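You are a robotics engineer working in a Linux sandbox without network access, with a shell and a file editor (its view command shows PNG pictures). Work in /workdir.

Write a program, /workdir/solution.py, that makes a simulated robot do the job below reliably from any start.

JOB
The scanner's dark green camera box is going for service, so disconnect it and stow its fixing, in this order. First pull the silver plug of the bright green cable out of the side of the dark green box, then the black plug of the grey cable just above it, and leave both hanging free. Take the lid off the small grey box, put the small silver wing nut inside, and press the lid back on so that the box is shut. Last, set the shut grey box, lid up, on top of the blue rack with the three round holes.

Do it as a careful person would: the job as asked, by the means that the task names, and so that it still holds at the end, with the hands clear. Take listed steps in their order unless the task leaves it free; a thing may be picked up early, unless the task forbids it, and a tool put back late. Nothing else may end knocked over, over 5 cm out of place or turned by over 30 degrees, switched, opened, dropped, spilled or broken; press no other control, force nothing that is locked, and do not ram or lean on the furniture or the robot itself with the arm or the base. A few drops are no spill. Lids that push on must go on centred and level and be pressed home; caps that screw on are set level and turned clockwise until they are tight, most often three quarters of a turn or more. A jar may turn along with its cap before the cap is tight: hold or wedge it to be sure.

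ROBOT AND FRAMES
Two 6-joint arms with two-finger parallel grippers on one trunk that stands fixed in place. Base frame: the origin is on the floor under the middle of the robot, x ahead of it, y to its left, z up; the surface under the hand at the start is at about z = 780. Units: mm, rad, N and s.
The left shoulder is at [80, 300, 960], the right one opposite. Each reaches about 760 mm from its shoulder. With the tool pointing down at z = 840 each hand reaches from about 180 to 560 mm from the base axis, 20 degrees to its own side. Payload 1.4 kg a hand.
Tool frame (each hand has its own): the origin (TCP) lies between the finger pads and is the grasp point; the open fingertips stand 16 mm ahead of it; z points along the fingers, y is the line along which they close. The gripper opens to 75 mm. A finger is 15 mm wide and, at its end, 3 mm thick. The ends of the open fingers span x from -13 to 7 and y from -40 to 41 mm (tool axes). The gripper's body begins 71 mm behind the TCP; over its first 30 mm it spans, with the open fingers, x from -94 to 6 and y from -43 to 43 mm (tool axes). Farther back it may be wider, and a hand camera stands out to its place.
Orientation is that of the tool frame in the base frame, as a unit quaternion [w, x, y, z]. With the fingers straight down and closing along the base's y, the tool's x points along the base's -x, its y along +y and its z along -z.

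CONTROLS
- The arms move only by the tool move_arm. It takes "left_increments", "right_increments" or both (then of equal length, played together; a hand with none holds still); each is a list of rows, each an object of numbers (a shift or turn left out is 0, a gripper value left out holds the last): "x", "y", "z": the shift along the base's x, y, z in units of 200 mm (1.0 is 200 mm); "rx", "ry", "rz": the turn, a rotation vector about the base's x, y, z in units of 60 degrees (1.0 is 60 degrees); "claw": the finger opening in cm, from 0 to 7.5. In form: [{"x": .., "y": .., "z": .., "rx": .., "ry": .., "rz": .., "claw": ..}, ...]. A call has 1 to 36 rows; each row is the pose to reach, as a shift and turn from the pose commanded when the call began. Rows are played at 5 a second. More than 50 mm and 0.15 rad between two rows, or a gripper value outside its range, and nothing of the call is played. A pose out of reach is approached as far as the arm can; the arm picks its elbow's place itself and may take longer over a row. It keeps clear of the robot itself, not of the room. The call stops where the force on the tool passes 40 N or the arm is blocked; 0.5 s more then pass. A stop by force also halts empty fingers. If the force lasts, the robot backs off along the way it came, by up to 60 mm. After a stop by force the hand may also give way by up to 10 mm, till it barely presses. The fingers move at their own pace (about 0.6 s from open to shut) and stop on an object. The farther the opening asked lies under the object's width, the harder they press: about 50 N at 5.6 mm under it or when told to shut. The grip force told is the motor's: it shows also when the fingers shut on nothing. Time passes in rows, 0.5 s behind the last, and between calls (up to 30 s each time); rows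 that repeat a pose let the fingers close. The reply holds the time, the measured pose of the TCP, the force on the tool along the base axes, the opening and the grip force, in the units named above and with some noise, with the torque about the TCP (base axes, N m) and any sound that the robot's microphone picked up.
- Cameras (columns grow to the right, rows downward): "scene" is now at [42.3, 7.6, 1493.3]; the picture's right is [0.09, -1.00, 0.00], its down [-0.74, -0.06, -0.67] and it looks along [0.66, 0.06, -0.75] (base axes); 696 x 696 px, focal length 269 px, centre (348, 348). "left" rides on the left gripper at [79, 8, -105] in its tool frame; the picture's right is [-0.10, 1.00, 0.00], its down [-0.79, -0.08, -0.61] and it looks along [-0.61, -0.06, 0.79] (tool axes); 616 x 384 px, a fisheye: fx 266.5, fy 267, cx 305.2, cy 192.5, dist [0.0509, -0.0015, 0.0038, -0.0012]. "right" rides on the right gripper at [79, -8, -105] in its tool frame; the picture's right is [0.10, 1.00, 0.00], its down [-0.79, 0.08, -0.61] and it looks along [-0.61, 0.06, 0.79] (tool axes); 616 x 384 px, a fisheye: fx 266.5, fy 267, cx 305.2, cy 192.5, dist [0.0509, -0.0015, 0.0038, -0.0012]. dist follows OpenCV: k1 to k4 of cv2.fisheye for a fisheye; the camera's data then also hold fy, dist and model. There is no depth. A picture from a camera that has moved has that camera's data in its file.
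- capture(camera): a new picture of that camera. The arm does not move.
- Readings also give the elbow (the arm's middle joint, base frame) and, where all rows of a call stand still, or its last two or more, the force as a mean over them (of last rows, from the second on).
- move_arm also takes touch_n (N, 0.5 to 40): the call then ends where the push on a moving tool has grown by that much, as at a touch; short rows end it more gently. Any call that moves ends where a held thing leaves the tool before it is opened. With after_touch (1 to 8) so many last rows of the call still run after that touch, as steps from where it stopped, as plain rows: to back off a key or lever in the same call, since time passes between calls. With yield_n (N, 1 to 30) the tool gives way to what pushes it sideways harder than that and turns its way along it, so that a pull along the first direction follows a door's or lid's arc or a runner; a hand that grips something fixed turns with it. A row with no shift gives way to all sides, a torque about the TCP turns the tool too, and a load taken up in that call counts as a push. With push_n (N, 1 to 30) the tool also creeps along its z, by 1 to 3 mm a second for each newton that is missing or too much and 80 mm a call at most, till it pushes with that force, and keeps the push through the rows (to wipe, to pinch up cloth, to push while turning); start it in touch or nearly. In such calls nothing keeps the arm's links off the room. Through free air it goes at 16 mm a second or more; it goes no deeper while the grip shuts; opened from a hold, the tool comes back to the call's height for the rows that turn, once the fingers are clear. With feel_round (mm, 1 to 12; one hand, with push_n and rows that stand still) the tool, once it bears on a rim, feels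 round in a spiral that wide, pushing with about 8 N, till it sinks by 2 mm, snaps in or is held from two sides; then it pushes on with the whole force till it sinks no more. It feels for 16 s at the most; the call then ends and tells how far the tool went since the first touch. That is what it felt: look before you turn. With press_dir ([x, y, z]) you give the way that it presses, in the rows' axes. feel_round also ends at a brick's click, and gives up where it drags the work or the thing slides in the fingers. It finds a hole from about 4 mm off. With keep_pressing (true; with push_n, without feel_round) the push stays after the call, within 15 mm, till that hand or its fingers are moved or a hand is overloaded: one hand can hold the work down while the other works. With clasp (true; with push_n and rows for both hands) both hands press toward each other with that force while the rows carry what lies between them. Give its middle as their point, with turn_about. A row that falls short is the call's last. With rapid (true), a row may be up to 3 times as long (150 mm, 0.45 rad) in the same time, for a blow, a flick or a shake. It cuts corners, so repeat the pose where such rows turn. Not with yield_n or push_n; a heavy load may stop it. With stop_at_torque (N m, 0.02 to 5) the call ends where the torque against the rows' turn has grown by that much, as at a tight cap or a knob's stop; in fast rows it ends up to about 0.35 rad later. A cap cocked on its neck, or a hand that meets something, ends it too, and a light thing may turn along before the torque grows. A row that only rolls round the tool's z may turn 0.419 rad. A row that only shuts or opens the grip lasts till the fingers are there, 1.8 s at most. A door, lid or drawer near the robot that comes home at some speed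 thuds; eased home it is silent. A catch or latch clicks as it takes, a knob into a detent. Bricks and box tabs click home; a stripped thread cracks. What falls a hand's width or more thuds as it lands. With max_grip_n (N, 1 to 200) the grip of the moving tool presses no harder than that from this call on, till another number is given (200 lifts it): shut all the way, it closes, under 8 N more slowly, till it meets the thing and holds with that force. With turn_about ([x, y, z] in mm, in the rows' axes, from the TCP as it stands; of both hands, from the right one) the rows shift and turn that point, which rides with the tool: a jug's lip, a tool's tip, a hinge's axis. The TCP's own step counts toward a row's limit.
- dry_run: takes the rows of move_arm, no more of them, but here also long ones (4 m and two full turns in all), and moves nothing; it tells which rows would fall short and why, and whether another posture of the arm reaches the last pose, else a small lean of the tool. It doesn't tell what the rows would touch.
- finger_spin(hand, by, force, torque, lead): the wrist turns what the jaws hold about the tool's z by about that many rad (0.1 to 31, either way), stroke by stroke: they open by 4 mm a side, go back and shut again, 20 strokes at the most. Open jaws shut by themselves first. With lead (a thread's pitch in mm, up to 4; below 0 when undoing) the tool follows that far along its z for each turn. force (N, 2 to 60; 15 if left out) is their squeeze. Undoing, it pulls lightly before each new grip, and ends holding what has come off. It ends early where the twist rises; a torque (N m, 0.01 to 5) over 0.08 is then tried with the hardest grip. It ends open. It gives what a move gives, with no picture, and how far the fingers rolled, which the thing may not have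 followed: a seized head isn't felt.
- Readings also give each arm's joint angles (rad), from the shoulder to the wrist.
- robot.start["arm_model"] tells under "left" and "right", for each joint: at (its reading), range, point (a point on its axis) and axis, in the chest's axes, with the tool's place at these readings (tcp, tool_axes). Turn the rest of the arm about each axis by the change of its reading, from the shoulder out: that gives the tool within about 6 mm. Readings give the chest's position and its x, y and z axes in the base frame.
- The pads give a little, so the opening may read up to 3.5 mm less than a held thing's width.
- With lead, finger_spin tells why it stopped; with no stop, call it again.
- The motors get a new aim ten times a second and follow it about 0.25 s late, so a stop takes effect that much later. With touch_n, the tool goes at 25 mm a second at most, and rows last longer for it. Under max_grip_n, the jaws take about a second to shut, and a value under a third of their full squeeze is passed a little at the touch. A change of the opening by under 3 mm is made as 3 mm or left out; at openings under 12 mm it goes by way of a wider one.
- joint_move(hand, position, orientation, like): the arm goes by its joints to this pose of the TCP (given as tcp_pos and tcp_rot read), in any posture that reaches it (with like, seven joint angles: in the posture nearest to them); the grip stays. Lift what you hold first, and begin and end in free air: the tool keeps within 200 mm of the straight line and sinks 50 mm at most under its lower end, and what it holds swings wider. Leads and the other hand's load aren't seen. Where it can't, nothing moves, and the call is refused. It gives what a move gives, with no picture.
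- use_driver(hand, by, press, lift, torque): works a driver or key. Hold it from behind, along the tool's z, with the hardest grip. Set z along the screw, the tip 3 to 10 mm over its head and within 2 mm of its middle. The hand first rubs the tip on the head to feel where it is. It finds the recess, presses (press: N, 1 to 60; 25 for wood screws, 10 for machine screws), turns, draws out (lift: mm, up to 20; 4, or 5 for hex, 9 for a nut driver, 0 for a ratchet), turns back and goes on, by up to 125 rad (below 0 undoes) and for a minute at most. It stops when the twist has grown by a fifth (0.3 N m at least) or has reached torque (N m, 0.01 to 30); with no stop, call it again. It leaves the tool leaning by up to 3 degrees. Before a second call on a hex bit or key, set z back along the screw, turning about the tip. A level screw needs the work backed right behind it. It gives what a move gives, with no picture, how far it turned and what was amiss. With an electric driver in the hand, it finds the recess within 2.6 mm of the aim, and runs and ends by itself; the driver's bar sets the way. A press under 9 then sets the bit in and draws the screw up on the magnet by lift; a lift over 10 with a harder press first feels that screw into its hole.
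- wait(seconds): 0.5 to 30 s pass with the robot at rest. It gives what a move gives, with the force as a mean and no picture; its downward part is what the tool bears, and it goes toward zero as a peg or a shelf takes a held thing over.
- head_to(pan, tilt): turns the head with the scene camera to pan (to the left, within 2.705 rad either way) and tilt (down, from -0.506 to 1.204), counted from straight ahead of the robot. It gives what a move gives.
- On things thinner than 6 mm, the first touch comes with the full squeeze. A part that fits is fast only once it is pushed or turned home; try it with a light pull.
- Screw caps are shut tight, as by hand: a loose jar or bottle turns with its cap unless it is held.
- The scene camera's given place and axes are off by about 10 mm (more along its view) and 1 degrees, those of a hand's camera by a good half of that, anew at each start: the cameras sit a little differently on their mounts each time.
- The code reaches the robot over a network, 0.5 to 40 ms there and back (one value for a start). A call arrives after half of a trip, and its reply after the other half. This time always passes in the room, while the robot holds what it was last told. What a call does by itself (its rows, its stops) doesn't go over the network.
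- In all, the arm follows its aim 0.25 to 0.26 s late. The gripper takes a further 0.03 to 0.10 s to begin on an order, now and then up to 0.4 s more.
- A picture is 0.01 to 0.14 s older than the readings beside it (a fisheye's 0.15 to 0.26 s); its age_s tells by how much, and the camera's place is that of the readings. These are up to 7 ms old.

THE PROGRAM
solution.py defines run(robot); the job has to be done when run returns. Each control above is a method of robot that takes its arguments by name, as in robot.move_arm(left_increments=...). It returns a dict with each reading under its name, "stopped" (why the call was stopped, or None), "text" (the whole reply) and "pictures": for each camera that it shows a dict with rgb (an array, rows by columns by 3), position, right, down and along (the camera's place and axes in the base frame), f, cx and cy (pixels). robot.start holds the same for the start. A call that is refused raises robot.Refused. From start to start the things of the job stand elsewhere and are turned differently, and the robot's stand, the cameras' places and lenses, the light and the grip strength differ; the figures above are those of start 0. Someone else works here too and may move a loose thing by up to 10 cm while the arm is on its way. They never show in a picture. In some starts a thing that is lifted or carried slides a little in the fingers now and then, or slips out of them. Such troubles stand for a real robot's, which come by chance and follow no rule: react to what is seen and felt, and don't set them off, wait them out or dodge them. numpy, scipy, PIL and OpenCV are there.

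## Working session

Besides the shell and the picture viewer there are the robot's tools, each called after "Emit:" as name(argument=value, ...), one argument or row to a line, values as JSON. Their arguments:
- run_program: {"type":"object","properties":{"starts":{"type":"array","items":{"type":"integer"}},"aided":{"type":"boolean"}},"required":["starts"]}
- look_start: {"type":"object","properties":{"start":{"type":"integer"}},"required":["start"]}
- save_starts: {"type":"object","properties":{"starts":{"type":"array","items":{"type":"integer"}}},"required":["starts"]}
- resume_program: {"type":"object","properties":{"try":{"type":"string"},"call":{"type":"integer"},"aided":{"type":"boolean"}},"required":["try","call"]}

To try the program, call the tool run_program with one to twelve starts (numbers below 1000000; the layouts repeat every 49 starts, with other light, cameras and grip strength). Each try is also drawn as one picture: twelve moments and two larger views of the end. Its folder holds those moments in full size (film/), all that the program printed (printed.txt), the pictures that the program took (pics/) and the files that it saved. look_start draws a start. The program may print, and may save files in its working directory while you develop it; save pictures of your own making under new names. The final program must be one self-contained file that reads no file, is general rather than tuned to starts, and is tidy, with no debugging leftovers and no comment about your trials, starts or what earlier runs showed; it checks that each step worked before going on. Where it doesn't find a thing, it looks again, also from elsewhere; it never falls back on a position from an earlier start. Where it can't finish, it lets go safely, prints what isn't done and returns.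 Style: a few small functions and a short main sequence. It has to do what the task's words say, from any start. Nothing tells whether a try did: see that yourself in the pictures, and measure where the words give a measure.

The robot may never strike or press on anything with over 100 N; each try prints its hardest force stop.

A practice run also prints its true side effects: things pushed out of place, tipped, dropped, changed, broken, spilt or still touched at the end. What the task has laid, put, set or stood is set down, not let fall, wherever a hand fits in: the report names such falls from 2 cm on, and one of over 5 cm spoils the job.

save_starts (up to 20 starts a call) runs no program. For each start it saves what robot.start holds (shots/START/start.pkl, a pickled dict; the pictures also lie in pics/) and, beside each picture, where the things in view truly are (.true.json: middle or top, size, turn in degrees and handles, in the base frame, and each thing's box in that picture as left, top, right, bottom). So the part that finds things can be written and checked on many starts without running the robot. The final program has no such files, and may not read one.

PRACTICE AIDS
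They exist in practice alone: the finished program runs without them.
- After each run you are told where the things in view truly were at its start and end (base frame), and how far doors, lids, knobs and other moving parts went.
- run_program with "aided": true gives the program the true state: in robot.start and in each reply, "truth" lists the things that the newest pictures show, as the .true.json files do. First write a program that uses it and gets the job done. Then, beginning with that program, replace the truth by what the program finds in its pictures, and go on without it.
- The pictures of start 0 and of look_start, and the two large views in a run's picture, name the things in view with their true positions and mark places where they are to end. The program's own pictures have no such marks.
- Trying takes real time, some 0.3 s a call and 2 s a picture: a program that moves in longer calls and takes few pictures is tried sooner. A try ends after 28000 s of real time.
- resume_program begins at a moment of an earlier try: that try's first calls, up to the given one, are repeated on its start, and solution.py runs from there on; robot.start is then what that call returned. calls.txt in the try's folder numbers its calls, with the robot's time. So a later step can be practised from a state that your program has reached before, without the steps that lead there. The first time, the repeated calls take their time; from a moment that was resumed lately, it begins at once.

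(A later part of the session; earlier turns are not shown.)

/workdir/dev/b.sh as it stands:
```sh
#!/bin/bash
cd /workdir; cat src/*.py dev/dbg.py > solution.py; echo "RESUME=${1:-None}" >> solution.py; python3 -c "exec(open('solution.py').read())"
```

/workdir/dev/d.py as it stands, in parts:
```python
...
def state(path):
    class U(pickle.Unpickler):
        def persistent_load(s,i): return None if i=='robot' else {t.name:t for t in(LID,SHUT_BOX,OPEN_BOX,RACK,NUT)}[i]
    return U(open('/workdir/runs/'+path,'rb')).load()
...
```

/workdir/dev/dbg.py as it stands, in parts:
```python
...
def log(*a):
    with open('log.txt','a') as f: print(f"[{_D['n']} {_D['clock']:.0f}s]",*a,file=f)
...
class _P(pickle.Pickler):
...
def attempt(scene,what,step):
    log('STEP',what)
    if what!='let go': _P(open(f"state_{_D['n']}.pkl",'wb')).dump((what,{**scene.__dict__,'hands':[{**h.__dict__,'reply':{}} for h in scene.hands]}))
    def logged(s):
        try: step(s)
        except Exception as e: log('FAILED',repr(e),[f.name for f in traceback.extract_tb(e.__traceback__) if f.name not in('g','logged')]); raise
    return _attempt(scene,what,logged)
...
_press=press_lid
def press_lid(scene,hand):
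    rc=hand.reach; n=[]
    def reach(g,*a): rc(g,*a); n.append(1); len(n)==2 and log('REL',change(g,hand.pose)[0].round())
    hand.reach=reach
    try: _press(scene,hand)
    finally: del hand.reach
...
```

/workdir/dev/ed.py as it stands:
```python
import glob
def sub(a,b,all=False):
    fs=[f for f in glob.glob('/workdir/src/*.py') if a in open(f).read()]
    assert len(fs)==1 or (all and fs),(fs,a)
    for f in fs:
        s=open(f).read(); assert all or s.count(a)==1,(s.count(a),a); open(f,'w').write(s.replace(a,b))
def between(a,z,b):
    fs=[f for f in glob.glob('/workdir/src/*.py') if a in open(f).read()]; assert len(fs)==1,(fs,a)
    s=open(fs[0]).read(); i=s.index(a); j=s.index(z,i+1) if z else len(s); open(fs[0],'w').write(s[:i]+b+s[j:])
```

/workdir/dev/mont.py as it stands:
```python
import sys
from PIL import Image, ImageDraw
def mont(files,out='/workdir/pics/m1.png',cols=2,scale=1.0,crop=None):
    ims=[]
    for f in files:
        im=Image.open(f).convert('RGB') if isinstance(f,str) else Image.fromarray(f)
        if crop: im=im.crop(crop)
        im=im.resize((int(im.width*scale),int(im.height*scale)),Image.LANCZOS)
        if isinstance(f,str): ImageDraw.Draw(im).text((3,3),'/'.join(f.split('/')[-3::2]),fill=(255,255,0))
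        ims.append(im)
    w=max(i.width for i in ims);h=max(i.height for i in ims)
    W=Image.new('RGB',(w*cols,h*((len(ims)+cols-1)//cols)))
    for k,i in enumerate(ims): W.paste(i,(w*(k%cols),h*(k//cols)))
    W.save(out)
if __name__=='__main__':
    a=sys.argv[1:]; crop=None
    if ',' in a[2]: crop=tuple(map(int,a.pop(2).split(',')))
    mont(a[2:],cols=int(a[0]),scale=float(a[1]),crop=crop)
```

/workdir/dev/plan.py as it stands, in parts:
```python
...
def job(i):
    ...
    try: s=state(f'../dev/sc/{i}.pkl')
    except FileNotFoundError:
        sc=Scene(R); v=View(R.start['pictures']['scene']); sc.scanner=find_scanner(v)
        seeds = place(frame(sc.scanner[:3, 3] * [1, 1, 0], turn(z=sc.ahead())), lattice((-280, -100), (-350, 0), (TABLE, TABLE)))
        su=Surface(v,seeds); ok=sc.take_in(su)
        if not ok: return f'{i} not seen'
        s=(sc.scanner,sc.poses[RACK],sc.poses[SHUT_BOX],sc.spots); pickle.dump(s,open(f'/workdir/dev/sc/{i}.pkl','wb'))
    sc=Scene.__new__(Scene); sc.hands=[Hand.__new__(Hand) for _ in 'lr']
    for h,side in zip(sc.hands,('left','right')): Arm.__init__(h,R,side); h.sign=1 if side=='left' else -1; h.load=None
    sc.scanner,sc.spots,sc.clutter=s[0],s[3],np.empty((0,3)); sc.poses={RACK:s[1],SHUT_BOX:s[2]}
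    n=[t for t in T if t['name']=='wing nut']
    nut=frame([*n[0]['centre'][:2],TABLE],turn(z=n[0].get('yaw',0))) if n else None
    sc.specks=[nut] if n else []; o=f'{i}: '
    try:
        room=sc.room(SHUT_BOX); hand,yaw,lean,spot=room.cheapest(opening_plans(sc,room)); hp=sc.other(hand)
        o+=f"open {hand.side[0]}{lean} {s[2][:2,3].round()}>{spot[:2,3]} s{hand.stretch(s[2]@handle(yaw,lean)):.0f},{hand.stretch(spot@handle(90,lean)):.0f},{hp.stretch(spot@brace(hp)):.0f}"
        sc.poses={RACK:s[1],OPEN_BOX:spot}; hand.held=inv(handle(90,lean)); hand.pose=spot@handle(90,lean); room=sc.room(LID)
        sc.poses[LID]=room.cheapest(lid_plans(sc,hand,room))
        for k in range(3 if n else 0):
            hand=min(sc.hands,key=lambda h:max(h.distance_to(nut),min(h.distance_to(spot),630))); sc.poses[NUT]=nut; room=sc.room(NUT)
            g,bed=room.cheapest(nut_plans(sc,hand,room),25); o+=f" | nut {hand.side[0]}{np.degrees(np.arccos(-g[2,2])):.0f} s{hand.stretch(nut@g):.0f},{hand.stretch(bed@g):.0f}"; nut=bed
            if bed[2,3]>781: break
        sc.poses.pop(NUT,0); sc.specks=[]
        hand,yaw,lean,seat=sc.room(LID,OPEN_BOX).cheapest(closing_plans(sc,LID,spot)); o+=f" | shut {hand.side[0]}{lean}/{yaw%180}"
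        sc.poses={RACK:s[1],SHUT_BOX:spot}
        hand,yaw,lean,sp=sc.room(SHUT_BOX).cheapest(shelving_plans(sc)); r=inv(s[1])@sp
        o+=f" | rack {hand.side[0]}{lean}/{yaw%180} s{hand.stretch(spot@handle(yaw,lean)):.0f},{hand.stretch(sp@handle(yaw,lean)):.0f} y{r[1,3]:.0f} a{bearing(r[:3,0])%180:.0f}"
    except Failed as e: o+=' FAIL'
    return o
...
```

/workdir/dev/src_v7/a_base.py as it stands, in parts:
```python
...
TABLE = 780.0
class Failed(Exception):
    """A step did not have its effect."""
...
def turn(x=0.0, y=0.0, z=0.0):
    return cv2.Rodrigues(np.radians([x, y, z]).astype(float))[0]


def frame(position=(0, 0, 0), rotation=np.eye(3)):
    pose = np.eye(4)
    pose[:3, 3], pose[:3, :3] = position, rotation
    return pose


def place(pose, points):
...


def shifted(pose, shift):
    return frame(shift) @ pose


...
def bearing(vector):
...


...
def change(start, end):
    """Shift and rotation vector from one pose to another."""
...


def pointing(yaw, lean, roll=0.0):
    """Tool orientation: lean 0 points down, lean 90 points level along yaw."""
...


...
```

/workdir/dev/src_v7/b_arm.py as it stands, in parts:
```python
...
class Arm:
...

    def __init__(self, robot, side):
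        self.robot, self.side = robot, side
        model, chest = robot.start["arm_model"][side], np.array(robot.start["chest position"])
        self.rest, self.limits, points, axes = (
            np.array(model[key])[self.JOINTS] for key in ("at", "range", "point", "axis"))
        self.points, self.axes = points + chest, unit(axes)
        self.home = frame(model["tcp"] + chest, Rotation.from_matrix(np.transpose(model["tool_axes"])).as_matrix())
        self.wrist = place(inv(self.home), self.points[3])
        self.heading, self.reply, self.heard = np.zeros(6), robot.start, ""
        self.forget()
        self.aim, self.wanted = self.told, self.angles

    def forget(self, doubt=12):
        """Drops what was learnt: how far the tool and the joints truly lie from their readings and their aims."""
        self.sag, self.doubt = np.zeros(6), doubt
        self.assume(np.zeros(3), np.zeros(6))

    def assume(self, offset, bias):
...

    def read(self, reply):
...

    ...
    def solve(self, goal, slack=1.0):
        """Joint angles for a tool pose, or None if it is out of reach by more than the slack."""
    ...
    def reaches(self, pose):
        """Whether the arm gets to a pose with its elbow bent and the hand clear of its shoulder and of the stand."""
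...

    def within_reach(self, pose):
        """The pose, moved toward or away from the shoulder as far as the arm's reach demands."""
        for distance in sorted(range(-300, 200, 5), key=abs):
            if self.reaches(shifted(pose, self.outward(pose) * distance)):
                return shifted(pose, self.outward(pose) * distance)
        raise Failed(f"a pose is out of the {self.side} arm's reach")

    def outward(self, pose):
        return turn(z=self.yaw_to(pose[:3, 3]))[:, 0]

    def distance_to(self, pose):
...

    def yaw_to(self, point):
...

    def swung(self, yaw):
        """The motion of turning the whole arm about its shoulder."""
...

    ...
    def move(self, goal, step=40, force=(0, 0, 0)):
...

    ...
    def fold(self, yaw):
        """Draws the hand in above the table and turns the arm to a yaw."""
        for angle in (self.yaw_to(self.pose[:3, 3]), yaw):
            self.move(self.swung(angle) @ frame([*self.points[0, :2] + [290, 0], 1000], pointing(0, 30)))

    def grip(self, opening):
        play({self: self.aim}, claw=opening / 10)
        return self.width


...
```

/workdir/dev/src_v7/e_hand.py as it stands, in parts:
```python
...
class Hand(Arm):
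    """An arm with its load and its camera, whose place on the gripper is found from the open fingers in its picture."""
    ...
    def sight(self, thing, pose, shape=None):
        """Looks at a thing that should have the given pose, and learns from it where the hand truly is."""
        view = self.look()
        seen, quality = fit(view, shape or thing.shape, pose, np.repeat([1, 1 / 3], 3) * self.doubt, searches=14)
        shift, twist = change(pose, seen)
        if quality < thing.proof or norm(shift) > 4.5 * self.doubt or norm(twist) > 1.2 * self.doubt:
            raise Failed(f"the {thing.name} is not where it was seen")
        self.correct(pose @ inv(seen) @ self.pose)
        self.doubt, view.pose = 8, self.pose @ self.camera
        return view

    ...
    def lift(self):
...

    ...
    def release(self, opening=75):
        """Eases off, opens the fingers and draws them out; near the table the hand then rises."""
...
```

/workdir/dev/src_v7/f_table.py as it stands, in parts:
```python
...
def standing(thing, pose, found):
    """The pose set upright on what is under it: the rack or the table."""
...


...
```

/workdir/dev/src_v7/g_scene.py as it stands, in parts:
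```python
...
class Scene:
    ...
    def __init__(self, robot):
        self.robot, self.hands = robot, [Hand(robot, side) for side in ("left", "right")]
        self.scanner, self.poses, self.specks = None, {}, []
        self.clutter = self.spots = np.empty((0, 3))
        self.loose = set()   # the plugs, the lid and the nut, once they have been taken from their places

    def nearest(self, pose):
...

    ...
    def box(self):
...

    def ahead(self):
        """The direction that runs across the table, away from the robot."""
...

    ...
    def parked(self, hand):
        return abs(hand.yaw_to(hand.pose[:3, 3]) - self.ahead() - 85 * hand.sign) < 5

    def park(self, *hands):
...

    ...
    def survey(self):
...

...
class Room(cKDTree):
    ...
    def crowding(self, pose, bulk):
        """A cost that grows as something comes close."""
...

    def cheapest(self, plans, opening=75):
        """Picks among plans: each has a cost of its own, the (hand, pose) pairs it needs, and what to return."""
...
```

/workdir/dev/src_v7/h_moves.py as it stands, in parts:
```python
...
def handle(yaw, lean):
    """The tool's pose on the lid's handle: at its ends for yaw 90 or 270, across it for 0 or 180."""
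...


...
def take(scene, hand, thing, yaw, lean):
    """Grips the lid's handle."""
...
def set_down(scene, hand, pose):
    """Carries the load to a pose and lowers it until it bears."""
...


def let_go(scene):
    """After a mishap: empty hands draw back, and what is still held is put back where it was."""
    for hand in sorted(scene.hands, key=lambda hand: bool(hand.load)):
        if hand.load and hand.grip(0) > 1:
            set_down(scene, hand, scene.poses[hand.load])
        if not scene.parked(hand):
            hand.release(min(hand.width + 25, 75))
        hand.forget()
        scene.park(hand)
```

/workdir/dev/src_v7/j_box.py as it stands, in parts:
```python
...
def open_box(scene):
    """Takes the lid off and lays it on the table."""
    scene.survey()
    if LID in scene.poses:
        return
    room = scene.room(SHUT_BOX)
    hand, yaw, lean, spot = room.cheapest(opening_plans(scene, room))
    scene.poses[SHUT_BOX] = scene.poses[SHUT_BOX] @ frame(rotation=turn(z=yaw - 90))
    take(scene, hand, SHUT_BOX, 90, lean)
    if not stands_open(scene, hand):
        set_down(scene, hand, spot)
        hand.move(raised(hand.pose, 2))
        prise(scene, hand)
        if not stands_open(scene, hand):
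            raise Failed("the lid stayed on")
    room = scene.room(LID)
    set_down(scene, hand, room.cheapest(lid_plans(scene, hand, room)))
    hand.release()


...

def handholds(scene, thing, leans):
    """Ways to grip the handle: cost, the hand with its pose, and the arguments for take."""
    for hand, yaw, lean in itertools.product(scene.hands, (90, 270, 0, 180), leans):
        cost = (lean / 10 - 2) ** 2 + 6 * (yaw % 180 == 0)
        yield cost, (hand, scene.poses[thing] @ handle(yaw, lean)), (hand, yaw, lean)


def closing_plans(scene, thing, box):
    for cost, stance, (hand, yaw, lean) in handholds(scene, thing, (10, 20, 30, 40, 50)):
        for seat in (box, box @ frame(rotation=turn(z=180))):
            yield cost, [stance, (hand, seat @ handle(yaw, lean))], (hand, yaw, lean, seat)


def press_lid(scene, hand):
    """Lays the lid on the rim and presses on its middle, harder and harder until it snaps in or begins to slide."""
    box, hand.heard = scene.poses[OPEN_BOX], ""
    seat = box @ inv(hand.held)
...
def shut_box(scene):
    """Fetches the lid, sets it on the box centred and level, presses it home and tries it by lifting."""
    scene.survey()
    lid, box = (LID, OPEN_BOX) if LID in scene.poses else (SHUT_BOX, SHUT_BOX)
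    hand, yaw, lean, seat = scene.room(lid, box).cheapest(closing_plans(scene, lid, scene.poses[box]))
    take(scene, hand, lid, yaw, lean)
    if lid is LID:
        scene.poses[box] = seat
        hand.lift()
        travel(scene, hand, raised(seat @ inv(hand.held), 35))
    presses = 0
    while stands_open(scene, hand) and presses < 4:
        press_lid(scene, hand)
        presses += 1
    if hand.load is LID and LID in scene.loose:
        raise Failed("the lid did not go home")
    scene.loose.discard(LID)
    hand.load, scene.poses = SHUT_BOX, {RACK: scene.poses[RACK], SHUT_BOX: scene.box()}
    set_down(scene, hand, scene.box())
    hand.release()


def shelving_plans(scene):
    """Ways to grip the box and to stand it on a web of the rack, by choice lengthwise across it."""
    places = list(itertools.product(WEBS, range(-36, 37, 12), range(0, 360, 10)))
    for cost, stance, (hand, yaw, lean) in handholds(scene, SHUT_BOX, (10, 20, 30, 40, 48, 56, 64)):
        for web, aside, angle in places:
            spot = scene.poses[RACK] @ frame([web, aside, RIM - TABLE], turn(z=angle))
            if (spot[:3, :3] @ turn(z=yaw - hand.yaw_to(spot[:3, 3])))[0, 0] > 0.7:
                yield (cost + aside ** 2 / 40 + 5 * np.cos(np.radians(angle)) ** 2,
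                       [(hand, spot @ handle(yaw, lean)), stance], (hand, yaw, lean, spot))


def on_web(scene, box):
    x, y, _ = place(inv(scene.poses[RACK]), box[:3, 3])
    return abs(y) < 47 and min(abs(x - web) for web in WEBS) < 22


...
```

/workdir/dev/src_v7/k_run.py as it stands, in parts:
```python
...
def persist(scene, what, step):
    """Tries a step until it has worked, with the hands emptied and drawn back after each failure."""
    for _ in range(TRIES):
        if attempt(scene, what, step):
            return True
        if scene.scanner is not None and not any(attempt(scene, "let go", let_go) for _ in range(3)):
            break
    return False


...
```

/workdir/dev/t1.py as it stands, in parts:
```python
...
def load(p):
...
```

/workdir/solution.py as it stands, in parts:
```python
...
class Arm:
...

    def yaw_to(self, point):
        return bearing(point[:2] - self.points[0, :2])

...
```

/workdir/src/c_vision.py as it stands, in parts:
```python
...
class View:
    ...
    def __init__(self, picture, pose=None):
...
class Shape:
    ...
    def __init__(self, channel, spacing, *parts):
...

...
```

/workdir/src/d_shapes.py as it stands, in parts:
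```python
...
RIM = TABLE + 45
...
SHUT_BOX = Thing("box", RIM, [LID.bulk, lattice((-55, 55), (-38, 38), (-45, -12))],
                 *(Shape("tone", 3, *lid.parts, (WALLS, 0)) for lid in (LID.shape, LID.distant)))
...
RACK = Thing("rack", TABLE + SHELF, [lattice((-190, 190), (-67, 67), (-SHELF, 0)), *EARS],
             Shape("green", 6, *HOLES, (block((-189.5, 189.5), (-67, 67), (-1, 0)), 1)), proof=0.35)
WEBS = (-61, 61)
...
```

```bash
cd /workdir; cat > /tmp/t2.py <<'EOF'
exec(open('/workdir/dev/d.py').read())
import re
np.set_printoptions(precision=0,suppress=True,linewidth=200)
for d in sorted(glob.glob('/workdir/runs/06[01]_*')+glob.glob('/workdir/runs/05[46]_*')):
    fs=sorted(glob.glob(d+'/state_*.pkl'),key=lambda f:int(f.split('_')[-1][:-4]))
    S=[state(f[14:]) for f in fs]; s=[x for w,x in S if w.startswith('set the')]
    if not s: continue
    s=s[0]; L=open(d+'/log.txt').read()
    tr=re.findall(r'rack \[(-?\d+), (-?\d+),',L)[-1]
    off=re.findall(r'sight (\w)\w+ (\w+).*off \[([^\]]*)\]',L)
    O=np.array([[float(x) for x in o[2].split()] for o in off]); rk=[o[1]=='rack' for o in off]
    ch=re.findall(r'cheapest -> \((\w)\w+, (\d+), (\d+)',L)[-1]
    print(d[14:],'rack err',s['poses'][RACK][:2,3]-np.array(tr,float),'offs',*[h['offset'] for h in s['hands']],'med',np.median(O[~np.array(rk)],0),'at rack',O[rk][:1],ch)
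EOF
python3 /tmp/t2.py
```

```text
054_start0 rack err [  2. -17.] offs [0. 0. 0.] [17. -4. -2.] med [  6. -15.  -6.] at rack [[  4. -15. -13.]] ('r', '90', '48')
054_start11 rack err [25. 12.] offs [ 0. 16.  2.] [0. 0. 0.] med [20.  3.  5.] at rack [[10. 11. 16.]] ('l', '90', '64')
054_start15 rack err [16. -3.] offs [22.  4. -3.] [0. 0. 0.] med [18.  3. -7.] at rack [[ 16. -11. -11.]] ('r', '180', '40')
054_start17 rack err [23. -7.] offs [0. 0. 0.] [25.  1. -3.] med [17. -4. -4.] at rack [[21. -8. -0.]] ('r', '90', '30')
054_start18 rack err [-19.  11.] offs [0. 0. 0.] [-17.   8.   0.] med [-12.   5.  -1.] at rack [[-17.  12.  -3.]] ('r', '90', '56')
054_start20 rack err [-16.  15.] offs [0. 0. 0.] [-5. 15. -1.] med [-8.  9. -1.] at rack [[-17.  16.   3.]] ('r', '90', '30')
054_start21 rack err [-13.  -1.] offs [0. 0. 0.] [-1. -9. -1.] med [-8. -6. -4.] at rack [[-11.  -2.  -5.]] ('r', '90', '40')
054_start22 rack err [-17. -27.] offs [0. 0. 0.] [-18. -30.  -1.] med [-18. -23.  -1.] at rack [[-19. -28.  -1.]] ('r', '90', '40')
054_start23 rack err [7. 8.] offs [0. 0. 0.] [-3. 13.  1.] med [ 9. 13.  3.] at rack [[12.  9.  9.]] ('r', '270', '64')
054_start24 rack err [-19.  22.] offs [-15.  -3.  -0.] [0. 0. 0.] med [-6.  3.  0.] at rack [[-20.  16.  -6.]] ('r', '180', '40')
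054_start25 rack err [-2. -5.] offs [0. 0. 0.] [17. -6. -4.] med [  0. -12.  -6.] at rack [[ -1. -16. -18.]] ('r', '90', '56')
054_start26 rack err [-20.  17.] offs [-9. 13. -6.] [-8. 17. -3.] med [-12.  14.  -4.] at rack [[-17.  13.  -5.]] ('r', '90', '56')
056_start13 rack err [-18.   3.] offs [0. 0. 0.] [-11.   0.  -1.] med [-15.  -2.  -2.] at rack [[-17.   9.  -6.]] ('r', '90', '40')
056_start2 rack err [ 4. -7.] offs [0. 0. 0.] [17. -6. -0.] med [10. -6. -3.] at rack [[ 5. -6. -6.]] ('r', '90', '56')
056_start28 rack err [-31.  19.] offs [-25.  16.  -2.] [-32.  19.   0.] med [-26.  18.   0.] at rack [[-24.  23.  -1.]] ('r', '90', '56')
056_start29 rack err [14. 11.] offs [34. 11. -4.] [0. 0. 0.] med [13.  8. -9.] at rack [[  9.  15. -16.]] ('l', '90', '40')
056_start30 rack err [12. 10.] offs [ 3.  8. -1.] [0. 0. 0.] med [10.  4. -1.] at rack [[ 9.  8. -5.]] ('r', '180', '56')
056_start32 rack err [-6.  1.] offs [-9.  5. -1.] [19. 12. -4.] med [ 4. -8. -6.] at rack [[ -1.  -4. -16.]] ('r', '90', '40')
056_start33 rack err [-16.   8.] offs [-4. 12. -3.] [0. 0. 0.] med [-11.   7.  -7.] at rack [[-15.   5.  -7.]] ('r', '180', '56')
056_start34 rack err [8. 4.] offs [ 3.  7. -3.] [10. -2. -1.] med [ 5.  3. -2.] at rack [[5. 6. 3.]] ('r', '90', '20')
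056_start5 rack err [-11.  -2.] offs [-17.   8.  -5.] [-7. -3.  1.] med [-5.  0. -0.] at rack [[-9. -3.  0.]] ('r', '90', '64')
060_start49 rack err [ -4. -12.] offs [0. 0. 0.] [-0. -1. -2.] med [ -2. -16.  -5.] at rack [[ -3. -12. -13.]] ('r', '90', '48')
060_start52 rack err [-23.  26.] offs [ 7. 21. -9.] [-10.  30.  -2.] med [-4. 21. -3.] at rack [[-24.  25.  -5.]] ('r', '90', '48')
060_start53 rack err [ 14. -36.] offs [  0. -26.  -1.] [0. 0. 0.] med [  6. -26.   2.] at rack [[ 13. -39.   6.]] ('r', '180', '40')
060_start55 rack err [ 6. 12.] offs [20. 19. -4.] [0. 0. 0.] med [ 6. 21. -7.] at rack [[  4.  16. -16.]] ('l', '90', '48')
060_start56 rack err [  8. -19.] offs [ -5. -14.  -6.] [  6. -19.  -2.] med [  3. -17.  -3.] at rack [[ 10. -17.  -7.]] ('r', '90', '48')
060_start59 rack err [17. 12.] offs [0. 0. 0.] [24.  9. -5.] med [19.  9. -3.] at rack [[20. 10. -8.]] ('r', '90', '40')
060_start61 rack err [  3. -13.] offs [0. 0. 0.] [  2. -14.   1.] med [ 3. -7.  1.] at rack [[ -2. -17.   6.]] ('r', '90', '64')
060_start63 rack err [-5. -6.] offs [-3. -7. -3.] [  2. -14.  -4.] med [-4. -9. -4.] at rack [[-7. -5. -1.]] ('r', '90', '30')
060_start64 rack err [-2. -5.] offs [0. 0. 0.] [14.  1. -3.] med [-0. -8. -6.] at rack [[  0. -16. -10.]] ('r', '90', '40')
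060_start68 rack err [ 8. -5.] offs [0. 0. 0.] [  7. -12.  -1.] med [ 3. -7. -1.] at rack [[ 9. -8. -3.]] ('r', '90', '56')
060_start73 rack err [-6.  3.] offs [-5. -2. -0.] [0. 0. 0.] med [-0. -2. -0.] at rack [[-8.  3. -6.]] ('r', '180', '40')
060_start80 rack err [16. 18.] offs [ 8. 28.  0.] [0. 0. 0.] med [13. 21. -2.] at rack [[15. 13. -5.]] ('r', '180', '48')
061_start50 rack err [-15.  -6.] offs [0. 0. 0.] [-19.  -7.   1.] med [-11.  -2.   2.] at rack [[-20.  -3.   3.]] ('r', '90', '40')
061_start51 rack err [12. -7.] offs [0. 0. 0.] [ 7. -6. -0.] med [ 11. -11.  -4.] at rack [[11. -6. -5.]] ('r', '90', '56')
061_start54 rack err [21. 12.] offs [ 4. 26.  1.] [0. 0. 0.] med [13. 14.  2.] at rack [] ('l', '90', '30')
061_start57 rack err [-38.  14.] offs [0. 0. 0.] [-23.  -4.  -1.] med [-24.   9.   0.] at rack [[-39.  12.  -2.]] ('r', '90', '48')
061_start58 rack err [ 26. -31.] offs [0. 0. 0.] [ 18. -22.  -3.] med [ 11. -35.  -5.] at rack [[ 42. -33. -16.]] ('r', '0', '64')
061_start60 rack err [3. 9.] offs [-8. 12.  2.] [0. 0. 0.] med [ 3. -3.  2.] at rack [[ 15.   2. -11.]] ('r', '180', '64')
```

```bash
cd /workdir; awk '$1>=229 && $1<=246' runs/061_start58/moves.txt | cut -c1-150; python3 - <<'EOF'
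import glob,numpy as np,collections
lim=np.array([[-2.6,3],[-1.5,2.1],[0,3.14],[-1.5,1.5],[0,3.14],[-2.1,2.1]])
C=collections.defaultdict(list)
for f in glob.glob('/workdir/runs/06[01]_*/moves.txt')+glob.glob('/workdir/runs/05[46]_*/moves.txt'):
    for l in open(f):
        w=l.split(); q=np.array(w[3:9],float)
        for j in range(6):
            for s,m in (('lo',q[j]-lim[j,0]),('hi',lim[j,1]-q[j])):
                if m<0.3: C[(j,s,w[-1])].append((round(float(m),2),f.split('/')[3]))
for k in sorted(C): print(k,len(C[k]),len({x[1] for x in C[k]}),min(C[k]))
EOF
python3 -c "
import pickle; s=pickle.load(open('/workdir/shots/0/start.pkl','rb')); print(s['arm_model']['right']['range'])"
```

```text
230 r 4 0.698 0.473 1.941 0.904 2.660 1.829 | 392 -189 864 | F -1 -4 2 w 75.1 move _mv reach
231 r 3 0.702 0.524 1.970 0.820 2.670 1.847 | 393 -187 842 | F 2 5 -1 w 75.1 move _mv reach
232 r 1 0.702 0.524 1.974 0.819 2.677 1.840 | 393 -188 843 | F 1 1 1 w 9.2 grip close_on g
233 r 4 0.705 0.469 1.946 0.904 2.677 1.843 | 392 -188 867 | F 1 2 -3 w 9.2 move _mv lift
234 r 1 0.705 0.469 1.946 0.906 2.677 1.843 | 392 -188 867 | F 1 1 -3 w 9.2 grip let_go logged
235 r 2 0.707 0.410 1.908 1.007 2.677 1.841 | 390 -189 894 | F 1 -1 -4 w 9.2 move _mv travel
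236 r 2 0.792 0.407 1.941 1.070 2.681 2.046 | 372 -171 892 | F 2 1 -2 w 9.2 move _mv travel
237 r 3 0.794 0.480 1.997 0.932 2.681 2.049 | 372 -170 856 | F 0 -1 1 w 9.2 move _mv reach
238 r 1 0.794 0.480 1.993 0.948 2.688 2.053 | 372 -172 858 | F 0 -3 0 w 9.2 move _mv reach
239 r 3 0.799 0.496 2.012 0.902 2.690 2.051 | 371 -170 849 | F 1 0 0 w 9.2 move _mv reach
240 r 2 0.801 0.513 2.023 0.908 2.721 2.049 | 370 -175 847 | F -1 -1 4 w 9.2 move _mv reach
241 r 1 0.801 0.511 2.019 0.904 2.716 2.044 | 370 -174 847 | F -2 -3 2 w 9.2 move _mv reach
242 r 1 0.801 0.511 2.019 0.904 2.712 2.044 | 370 -174 847 | F -1 -2 3 w 9.2 move _mv reach
243 r 1 0.801 0.511 2.018 0.904 2.707 2.040 | 370 -173 847 | F 0 0 3 w 9.2 move _mv reach
244 r 5 0.803 0.511 2.018 0.904 2.707 2.042 | 370 -173 847 | F 0 -2 3 w 9.2 move _mv lower
245 r 1 0.803 0.511 2.018 0.904 2.707 2.042 | 370 -173 846 | F 0 -2 3 w 9.2 move _mv release
246 r 1 0.803 0.518 2.016 0.904 2.691 2.053 | 368 -172 843 | F -1 -3 1 w 34.0 grip release g
(0, 'lo', 'fold') 10 1 (0.17, '056_start29')
(0, 'lo', 'surfaces') 1 1 (0.2, '056_start29')
(3, 'hi', '<genexpr>') 1 1 (0.13, '054_start26')
(3, 'hi', 'lift') 1 1 (0.24, '054_start26')
(3, 'hi', 'reach') 119 34 (0.08, '056_start5')
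(3, 'hi', 'release') 1 1 (0.2, '056_start13')
(3, 'hi', 'travel') 123 34 (0.04, '054_start26')
(5, 'hi', '<genexpr>') 1 1 (0.14, '054_start26')
(5, 'hi', '<lambda>') 17 10 (0.25, '054_start15')
(5, 'hi', 'g') 5 3 (0.05, '061_start58')
(5, 'hi', 'lift') 3 2 (0.07, '061_start58')
(5, 'hi', 'logged') 4 1 (0.07, '061_start58')
(5, 'hi', 'lower') 2 2 (0.06, '061_start58')
(5, 'hi', 'reach') 114 34 (0.05, '061_start58')
(5, 'hi', 'release') 6 2 (0.04, '061_start58')
(5, 'hi', 'travel') 4 2 (0.05, '061_start58')
(5, 'hi', 'unplug') 5 3 (0.26, '061_start58')
[[-2.58309, 3.01942], [-1.53589, 2.05949], [0.0, 0.0], [0.03491, 3.05433], [-1.53589, 1.53589], [0.03491, 3.10669], [-2.05949, 2.05949]]
```

View /workdir/start0/pics/000_scene.png

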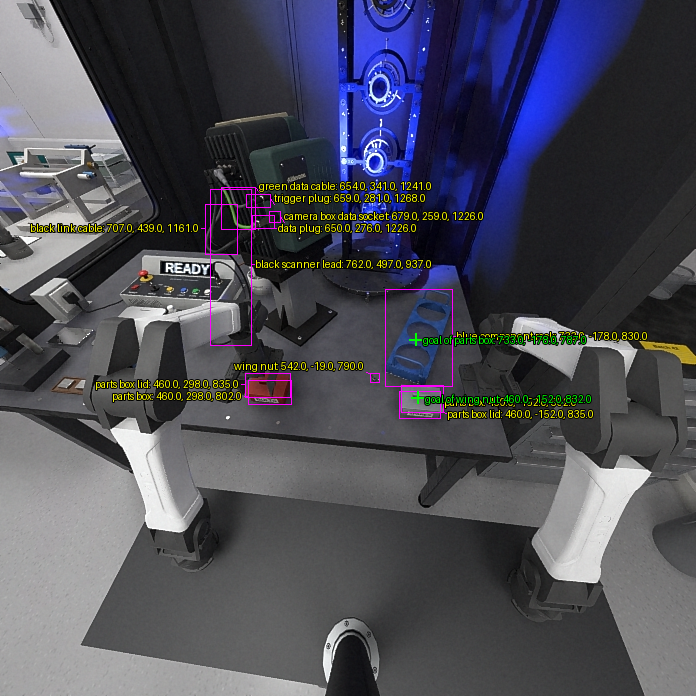

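```bash
cd /workdir; python3 dev/plan.py > /tmp/plan_old.txt 2>&1; cat > /tmp/e.py <<'EOF'
import sys; sys.path.insert(0,'/workdir/dev')
from ed import *
# offsets that both hands have learnt
sub('''    def __init__(self, robot, side):
        self.robot, self.side = robot, side
''','''    def __init__(self, robot, side, errors):
        self.robot, self.side, self.errors = robot, side, errors
''')
sub('''        """Drops what was learnt: how far the tool and the joints truly lie from their readings and their aims."""
        self.sag, self.doubt = np.zeros(6), doubt
        self.assume(np.zeros(3), np.zeros(6))''','''        """Drops what was learnt of the tool's true place, but for the error that most sightings have in common."""
        self.sag, self.doubt = np.zeros(6), doubt
        self.assume(np.median(self.errors, 0), np.zeros(6))''')
sub('''    def __init__(self, robot, side):
        super().__init__(robot, side)''','''    def __init__(self, robot, side, errors):
        super().__init__(robot, side, errors)''')
sub('''        self.doubt, view.pose = 8, self.pose @ self.camera
''','''        self.errors.append(change(self.told, self.pose)[0])
        self.doubt, view.pose = 8, self.pose @ self.camera
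''')
sub('''        self.robot, self.hands = robot, [Hand(robot, side) for side in ("left", "right")]
''','''        errors = [np.zeros(3)]   # how far a hand was from its reading, each time that it sighted a thing
        self.robot, self.hands = robot, [Hand(robot, side, errors) for side in ("left", "right")]
''')
between('''        for angle in (self.yaw_to(self.pose[:3, 3]), yaw):''','''    def grip(''','''        folded = frame([*self.points[0, :2] + [290, 0], 1000], pointing(0, 30))
        for angle in (self.yaw_to(self.told[:3, 3]), yaw):
            self.move(shifted(self.swung(angle) @ folded, self.offset))

''')
sub('''        return abs(hand.yaw_to(hand.pose[:3, 3]) - self.ahead() - 85 * hand.sign) < 5''',
'''        return abs(hand.yaw_to(place(hand.told, hand.wrist)) - self.ahead() - 85 * hand.sign) < 5''')
# joint stops
between('''    def within_reach(self, pose):''','''    def outward(''','''    def at_ease(self, pose):
        """Whether all joints are well away from their stops at a pose."""
        angles = self.solve(pose)
        return angles is not None and abs(self.limits.T - angles).min() > 0.35

    def within_reach(self, pose):
        """The pose, moved toward or away from the shoulder, and at worst turned, as far as the arm demands."""
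        ways = itertools.product(range(-300, 200, 5), (0, 15, -15, 30, -30))
        for distance, angle in sorted(ways, key=lambda way: abs(way[0]) + 8 * abs(way[1])):
            eased = frame(pose[:3, 3] + self.outward(pose) * distance, turn(z=angle) @ pose[:3, :3])
            if self.reaches(eased):
                return eased
        raise Failed(f"a pose is out of the {self.side} arm's reach")

''')
between('''def handholds(''','''def press_lid(''','''def handholds(scene, thing, leans):
    """Ways to grip the handle: cost, the hand with its pose, and the arguments for take."""
    for hand, yaw, lean in itertools.product(scene.hands, (90, 270, 0, 180), leans):
        pose = scene.poses[thing] @ handle(yaw, lean)
        if hand.at_ease(pose):
            yield (lean / 10 - 2) ** 2 + 6 * (yaw % 180 == 0), (hand, pose), (hand, yaw, lean)


def moving_plans(scene, thing, goal):
    """Ways to bring a thing to a pose by the handle, either way round."""
    for cost, stance, (hand, yaw, lean) in handholds(scene, thing, (10, 20, 30, 40, 50)):
        for seat in (goal, goal @ frame(rotation=turn(z=180))):
            yield cost, [stance, (hand, seat @ handle(yaw, lean))], (hand, yaw, lean, seat)


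''')
sub('closing_plans(scene, lid,','moving_plans(scene, lid,')
between('''def shelving_plans(scene):''','''def on_web(''','''def present_box(scene):
    """Stands the box where the hand that is nearest to the rack can take it with a straight wrist."""
    taker, room = scene.nearest(scene.poses[RACK]), scene.room(SHUT_BOX)
    hand = scene.nearest(scene.box())
    spots = [frame([*point[:2], RIM], turn(z=taker.yaw_to(point) - 90)) for point in scene.spots]
    spot = room.cheapest((2 * room.crowding(spot, SHUT_BOX.bulk) + abs(taker.distance_to(spot) - 480) / 10,
                          [(taker, spot @ handle(90, 64))], spot) for spot in spots if hand.distance_to(spot) < 600)
    hand, yaw, lean, seat = room.cheapest(moving_plans(scene, SHUT_BOX, spot))
    take(scene, hand, SHUT_BOX, yaw, lean)
    hand.lift()
    set_down(scene, hand, seat)
    hand.release()


def shelving_plans(scene):
    """Ways to stand the box on a web of the rack: by choice lengthwise across it, and tipped only to gain reach."""
    places = list(itertools.product(WEBS, range(-36, 37, 12), range(0, 360, 10)))
    for cost, stance, (hand, yaw, lean) in handholds(scene, SHUT_BOX, (10, 20, 30, 40, 48, 56, 64)):
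        for (web, aside, angle), tip in itertools.product(places, (0, 7, 14) if lean > 60 else (0,)):
            tipped = turn(*turn(z=yaw)[:, 1] * -tip)
            spot = scene.poses[RACK] @ frame([web, aside, RIM - TABLE], turn(z=angle) @ tipped)
            if np.cos(np.radians(bearing(spot[:3, 0]) + yaw - hand.yaw_to(spot[:3, 3]))) > 0.7:
                yield (cost + aside ** 2 / 40 + 5 * np.cos(np.radians(angle)) ** 2 + 4 * tip,
                       [(hand, spot @ handle(yaw, lean)), stance], (hand, yaw, lean, spot))


def plan_shelving(scene):
    """If no hand can bring the box from where it stands to the rack, the box is moved first."""
    scene.survey()
    with suppress(Failed):
        return scene.room(SHUT_BOX).cheapest(shelving_plans(scene))
    present_box(scene)
    scene.survey()
    return scene.room(SHUT_BOX).cheapest(shelving_plans(scene))


''')
sub('''    scene.survey()
    hand, yaw, lean, spot = scene.room(SHUT_BOX).cheapest(shelving_plans(scene))
''','''    hand, yaw, lean, spot = plan_shelving(scene)
''')
sub('''        hand.forget()
        scene.park(hand)

''','''        hand.forget()
        scene.park(hand)


def let_go_here(scene):
    """As let_go, but a load is set down right below the hand."""
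    for hand in scene.hands:
        if hand.load:
            scene.poses[hand.load] = standing(hand.load, hand.pose @ hand.held, scene.poses)
    let_go(scene)

''')
sub('''        if scene.scanner is not None and not any(attempt(scene, "let go", let_go) for _ in range(3)):
''','''        ways = (let_go, let_go, let_go_here)
        if scene.scanner is not None and not any(attempt(scene, "let go", way) for way in ways):
''')
EOF
python3 /tmp/e.py; sed -i 's/Arm.__init__(h,R,side)/Arm.__init__(h,R,side,[np.zeros(3)])/; s/closing_plans/moving_plans/' dev/plan.py; sed -i 's/a{bearing(r\[:3,0\])%180:.0f}"/a{bearing(r[:3,0])%180:.0f} t{np.degrees(np.arccos(min(1,r[2,2]))):.0f}"/' dev/plan.py; time python3 dev/plan.py > /tmp/plan_new.txt 2>&1; paste <(sed 's/:.*| shut/ shut/' /tmp/plan_old.txt) <(sed 's/.*| shut/ shut/' /tmp/plan_new.txt)
```

```text
0 shut r20/90 | rack r48/90 s223,500 y-0 a140	 shut r20/90 | rack r48/90 s223,500 y-0 a140 t0
1 shut r20/90 | rack r40/90 s282,483 y0 a20	 shut r20/90 | rack r40/90 s282,483 y0 a20 t0
2 shut r20/90 | rack r56/90 s196,502 y12 a50	 shut r20/90 | rack r56/0 s336,502 y12 a140 t0
3 shut r20/90 | rack r56/90 s281,485 y0 a10	 shut r20/90 | rack r56/90 s281,485 y0 a10 t0
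4 shut l20/90 | rack r40/0 s478,478 y-0 a50	 shut l20/90 | rack r40/0 s478,478 y-0 a50 t0
5 shut r30/90 | rack r64/90 s280,525 y24 a160	 shut r30/90 | rack r64/90 s280,525 y24 a160 t0
6 shut l20/90 | rack l48/90 s338,497 y-0 a170	 shut l20/90 | rack l48/90 s338,497 y-0 a170 t0
7 shut r30/90 | rack r48/90 s295,476 y0 a40	 shut r30/90 | rack r48/90 s295,476 y0 a40 t0
8 shut r20/90 | rack r48/90 s294,501 y0 a150	 shut r20/90 | rack r48/90 s294,501 y0 a150 t0
9 shut r20/90 | rack r56/90 s197,493 y12 a10	 shut r20/90 | rack r56/0 s335,492 y12 a90 t0
10 shut r20/90 | rack r40/90 s293,461 y0 a40	 shut r20/90 | rack r40/90 s293,461 y0 a40 t0
11 shut l20/90 | rack l64/90 s325,522 y12 a130	 shut l20/90 | rack l64/90 s325,522 y12 a130 t0
12 shut r20/90 | rack r64/90 s207,500 y0 a160	 shut r20/90 | rack r64/90 s207,500 y0 a160 t0
13 not seen	13 not seen
14 shut r40/90 | rack r30/90 s425,487 y-0 a90	 shut r40/90 | rack r30/90 s425,487 y-0 a90 t0
15 shut l30/90 | rack l64/90 s377,509 y24 a120	 shut l30/90 | rack l64/90 s377,509 y24 a120 t0
16 shut r20/90 | rack r48/90 s250,493 y0 a30	 shut r20/90 | rack r48/90 s250,493 y0 a30 t0
17 shut r30/90 | rack r30/90 s375,501 y-0 a100	 shut r30/90 | rack r30/90 s375,501 y-0 a100 t0
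18 shut r30/90 | rack r48/90 s257,501 y0 a140	 shut r30/90 | rack r48/90 s257,501 y0 a140 t0
19 shut l20/90 | rack r48/0 s431,500 y0 a50	 shut l20/90 | rack r48/0 s431,500 y0 a50 t0
20 shut r40/90 | rack r30/90 s490,394 y0 a90	 shut r40/90 | rack r30/90 s490,394 y0 a90 t0
21 shut r20/90 | rack r40/90 s278,488 y0 a20	 shut r20/90 | rack r40/90 s278,488 y0 a20 t0
22 shut r20/90 | rack r40/90 s253,476 y-0 a140	 shut r20/90 | rack r40/90 s253,476 y-0 a140 t0
23 shut r20/90 | rack r64/0 s323,502 y0 a90	 shut r20/90 | rack r64/0 s323,502 y0 a90 t0
24 shut r20/90 | rack r40/90 s253,490 y0 a150	 shut r20/90 | rack r40/90 s253,490 y0 a150 t0
25 shut r20/90 | rack r56/90 s281,493 y12 a10	 shut r20/90 | rack r56/90 s281,493 y12 a10 t0
26 shut r20/90 | rack r56/90 s267,492 y12 a0	 shut r20/90 | rack r56/90 s267,492 y12 a0 t0
27 shut r20/90 | rack r30/90 s296,481 y-0 a140	 shut r20/90 | rack r30/90 s296,481 y-0 a140 t0
28 shut r20/90 | rack r48/90 s294,493 y0 a30	 shut r20/90 | rack r48/90 s294,493 y0 a30 t0
29 shut l20/90 | rack l48/90 s232,501 y12 a40	 shut l20/90 | rack l48/90 s232,501 y12 a40 t0
30 shut l30/90 | rack r56/0 s376,479 y0 a120	 shut l30/90 | rack r56/0 s376,479 y0 a120 t0
31 shut l20/90 | rack r40/0 s495,449 y-0 a50	 shut l20/90 | rack r40/0 s495,449 y-0 a50 t0
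32 shut r20/90 | rack r40/90 s292,493 y-0 a40	 shut r20/90 | rack r40/90 s292,493 y-0 a40 t0
33 shut l30/90 | rack r56/0 s417,494 y12 a40	 shut l30/90 | rack r56/0 s417,494 y12 a40 t0
34 shut r20/90 | rack r20/90 s461,451 y0 a80	 shut r20/90 | rack r20/90 s461,451 y0 a80 t0
real	1m25.703s
user	2m26.514s
sys	0m0.281s
```

```bash
cd /workdir; cat > /tmp/e.py <<'EOF'
import sys; sys.path.insert(0,'/workdir/dev')
from ed import *
sub('''        """Whether all joints are well away from their stops at a pose."""
        angles = self.solve(pose)
        return angles is not None and abs(self.limits.T - angles).min() > 0.35''','''        """Whether the wrist's joints are well away from their stops at a pose."""
        angles = self.solve(pose)
        return angles is not None and abs(self.limits.T - angles)[:, 3:].min() > 0.35''')
sub('''        return abs(hand.yaw_to(place(hand.told, hand.wrist)) - self.ahead() - 85 * hand.sign) < 5''',
'''        return abs(hand.yaw() - self.ahead() - 85 * hand.sign) < 5''')
sub('''    def yaw_to(self, point):''','''    def yaw(self):
        return np.degrees(self.angles[0]) * self.axes[0, 2]

    def yaw_to(self, point):''')
EOF
python3 /tmp/e.py; dev/b.sh; cat >> solution.py <<'EOF'
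_ps=plan_shelving
def plan_shelving(scene):
    if not _D.get('staged') and abs(scene.poses[RACK][1,3]+205)>70:
        _D['staged']=1; scene.survey(); present_box(scene)
    return _ps(scene)
EOF
```

```text
(no output)
```

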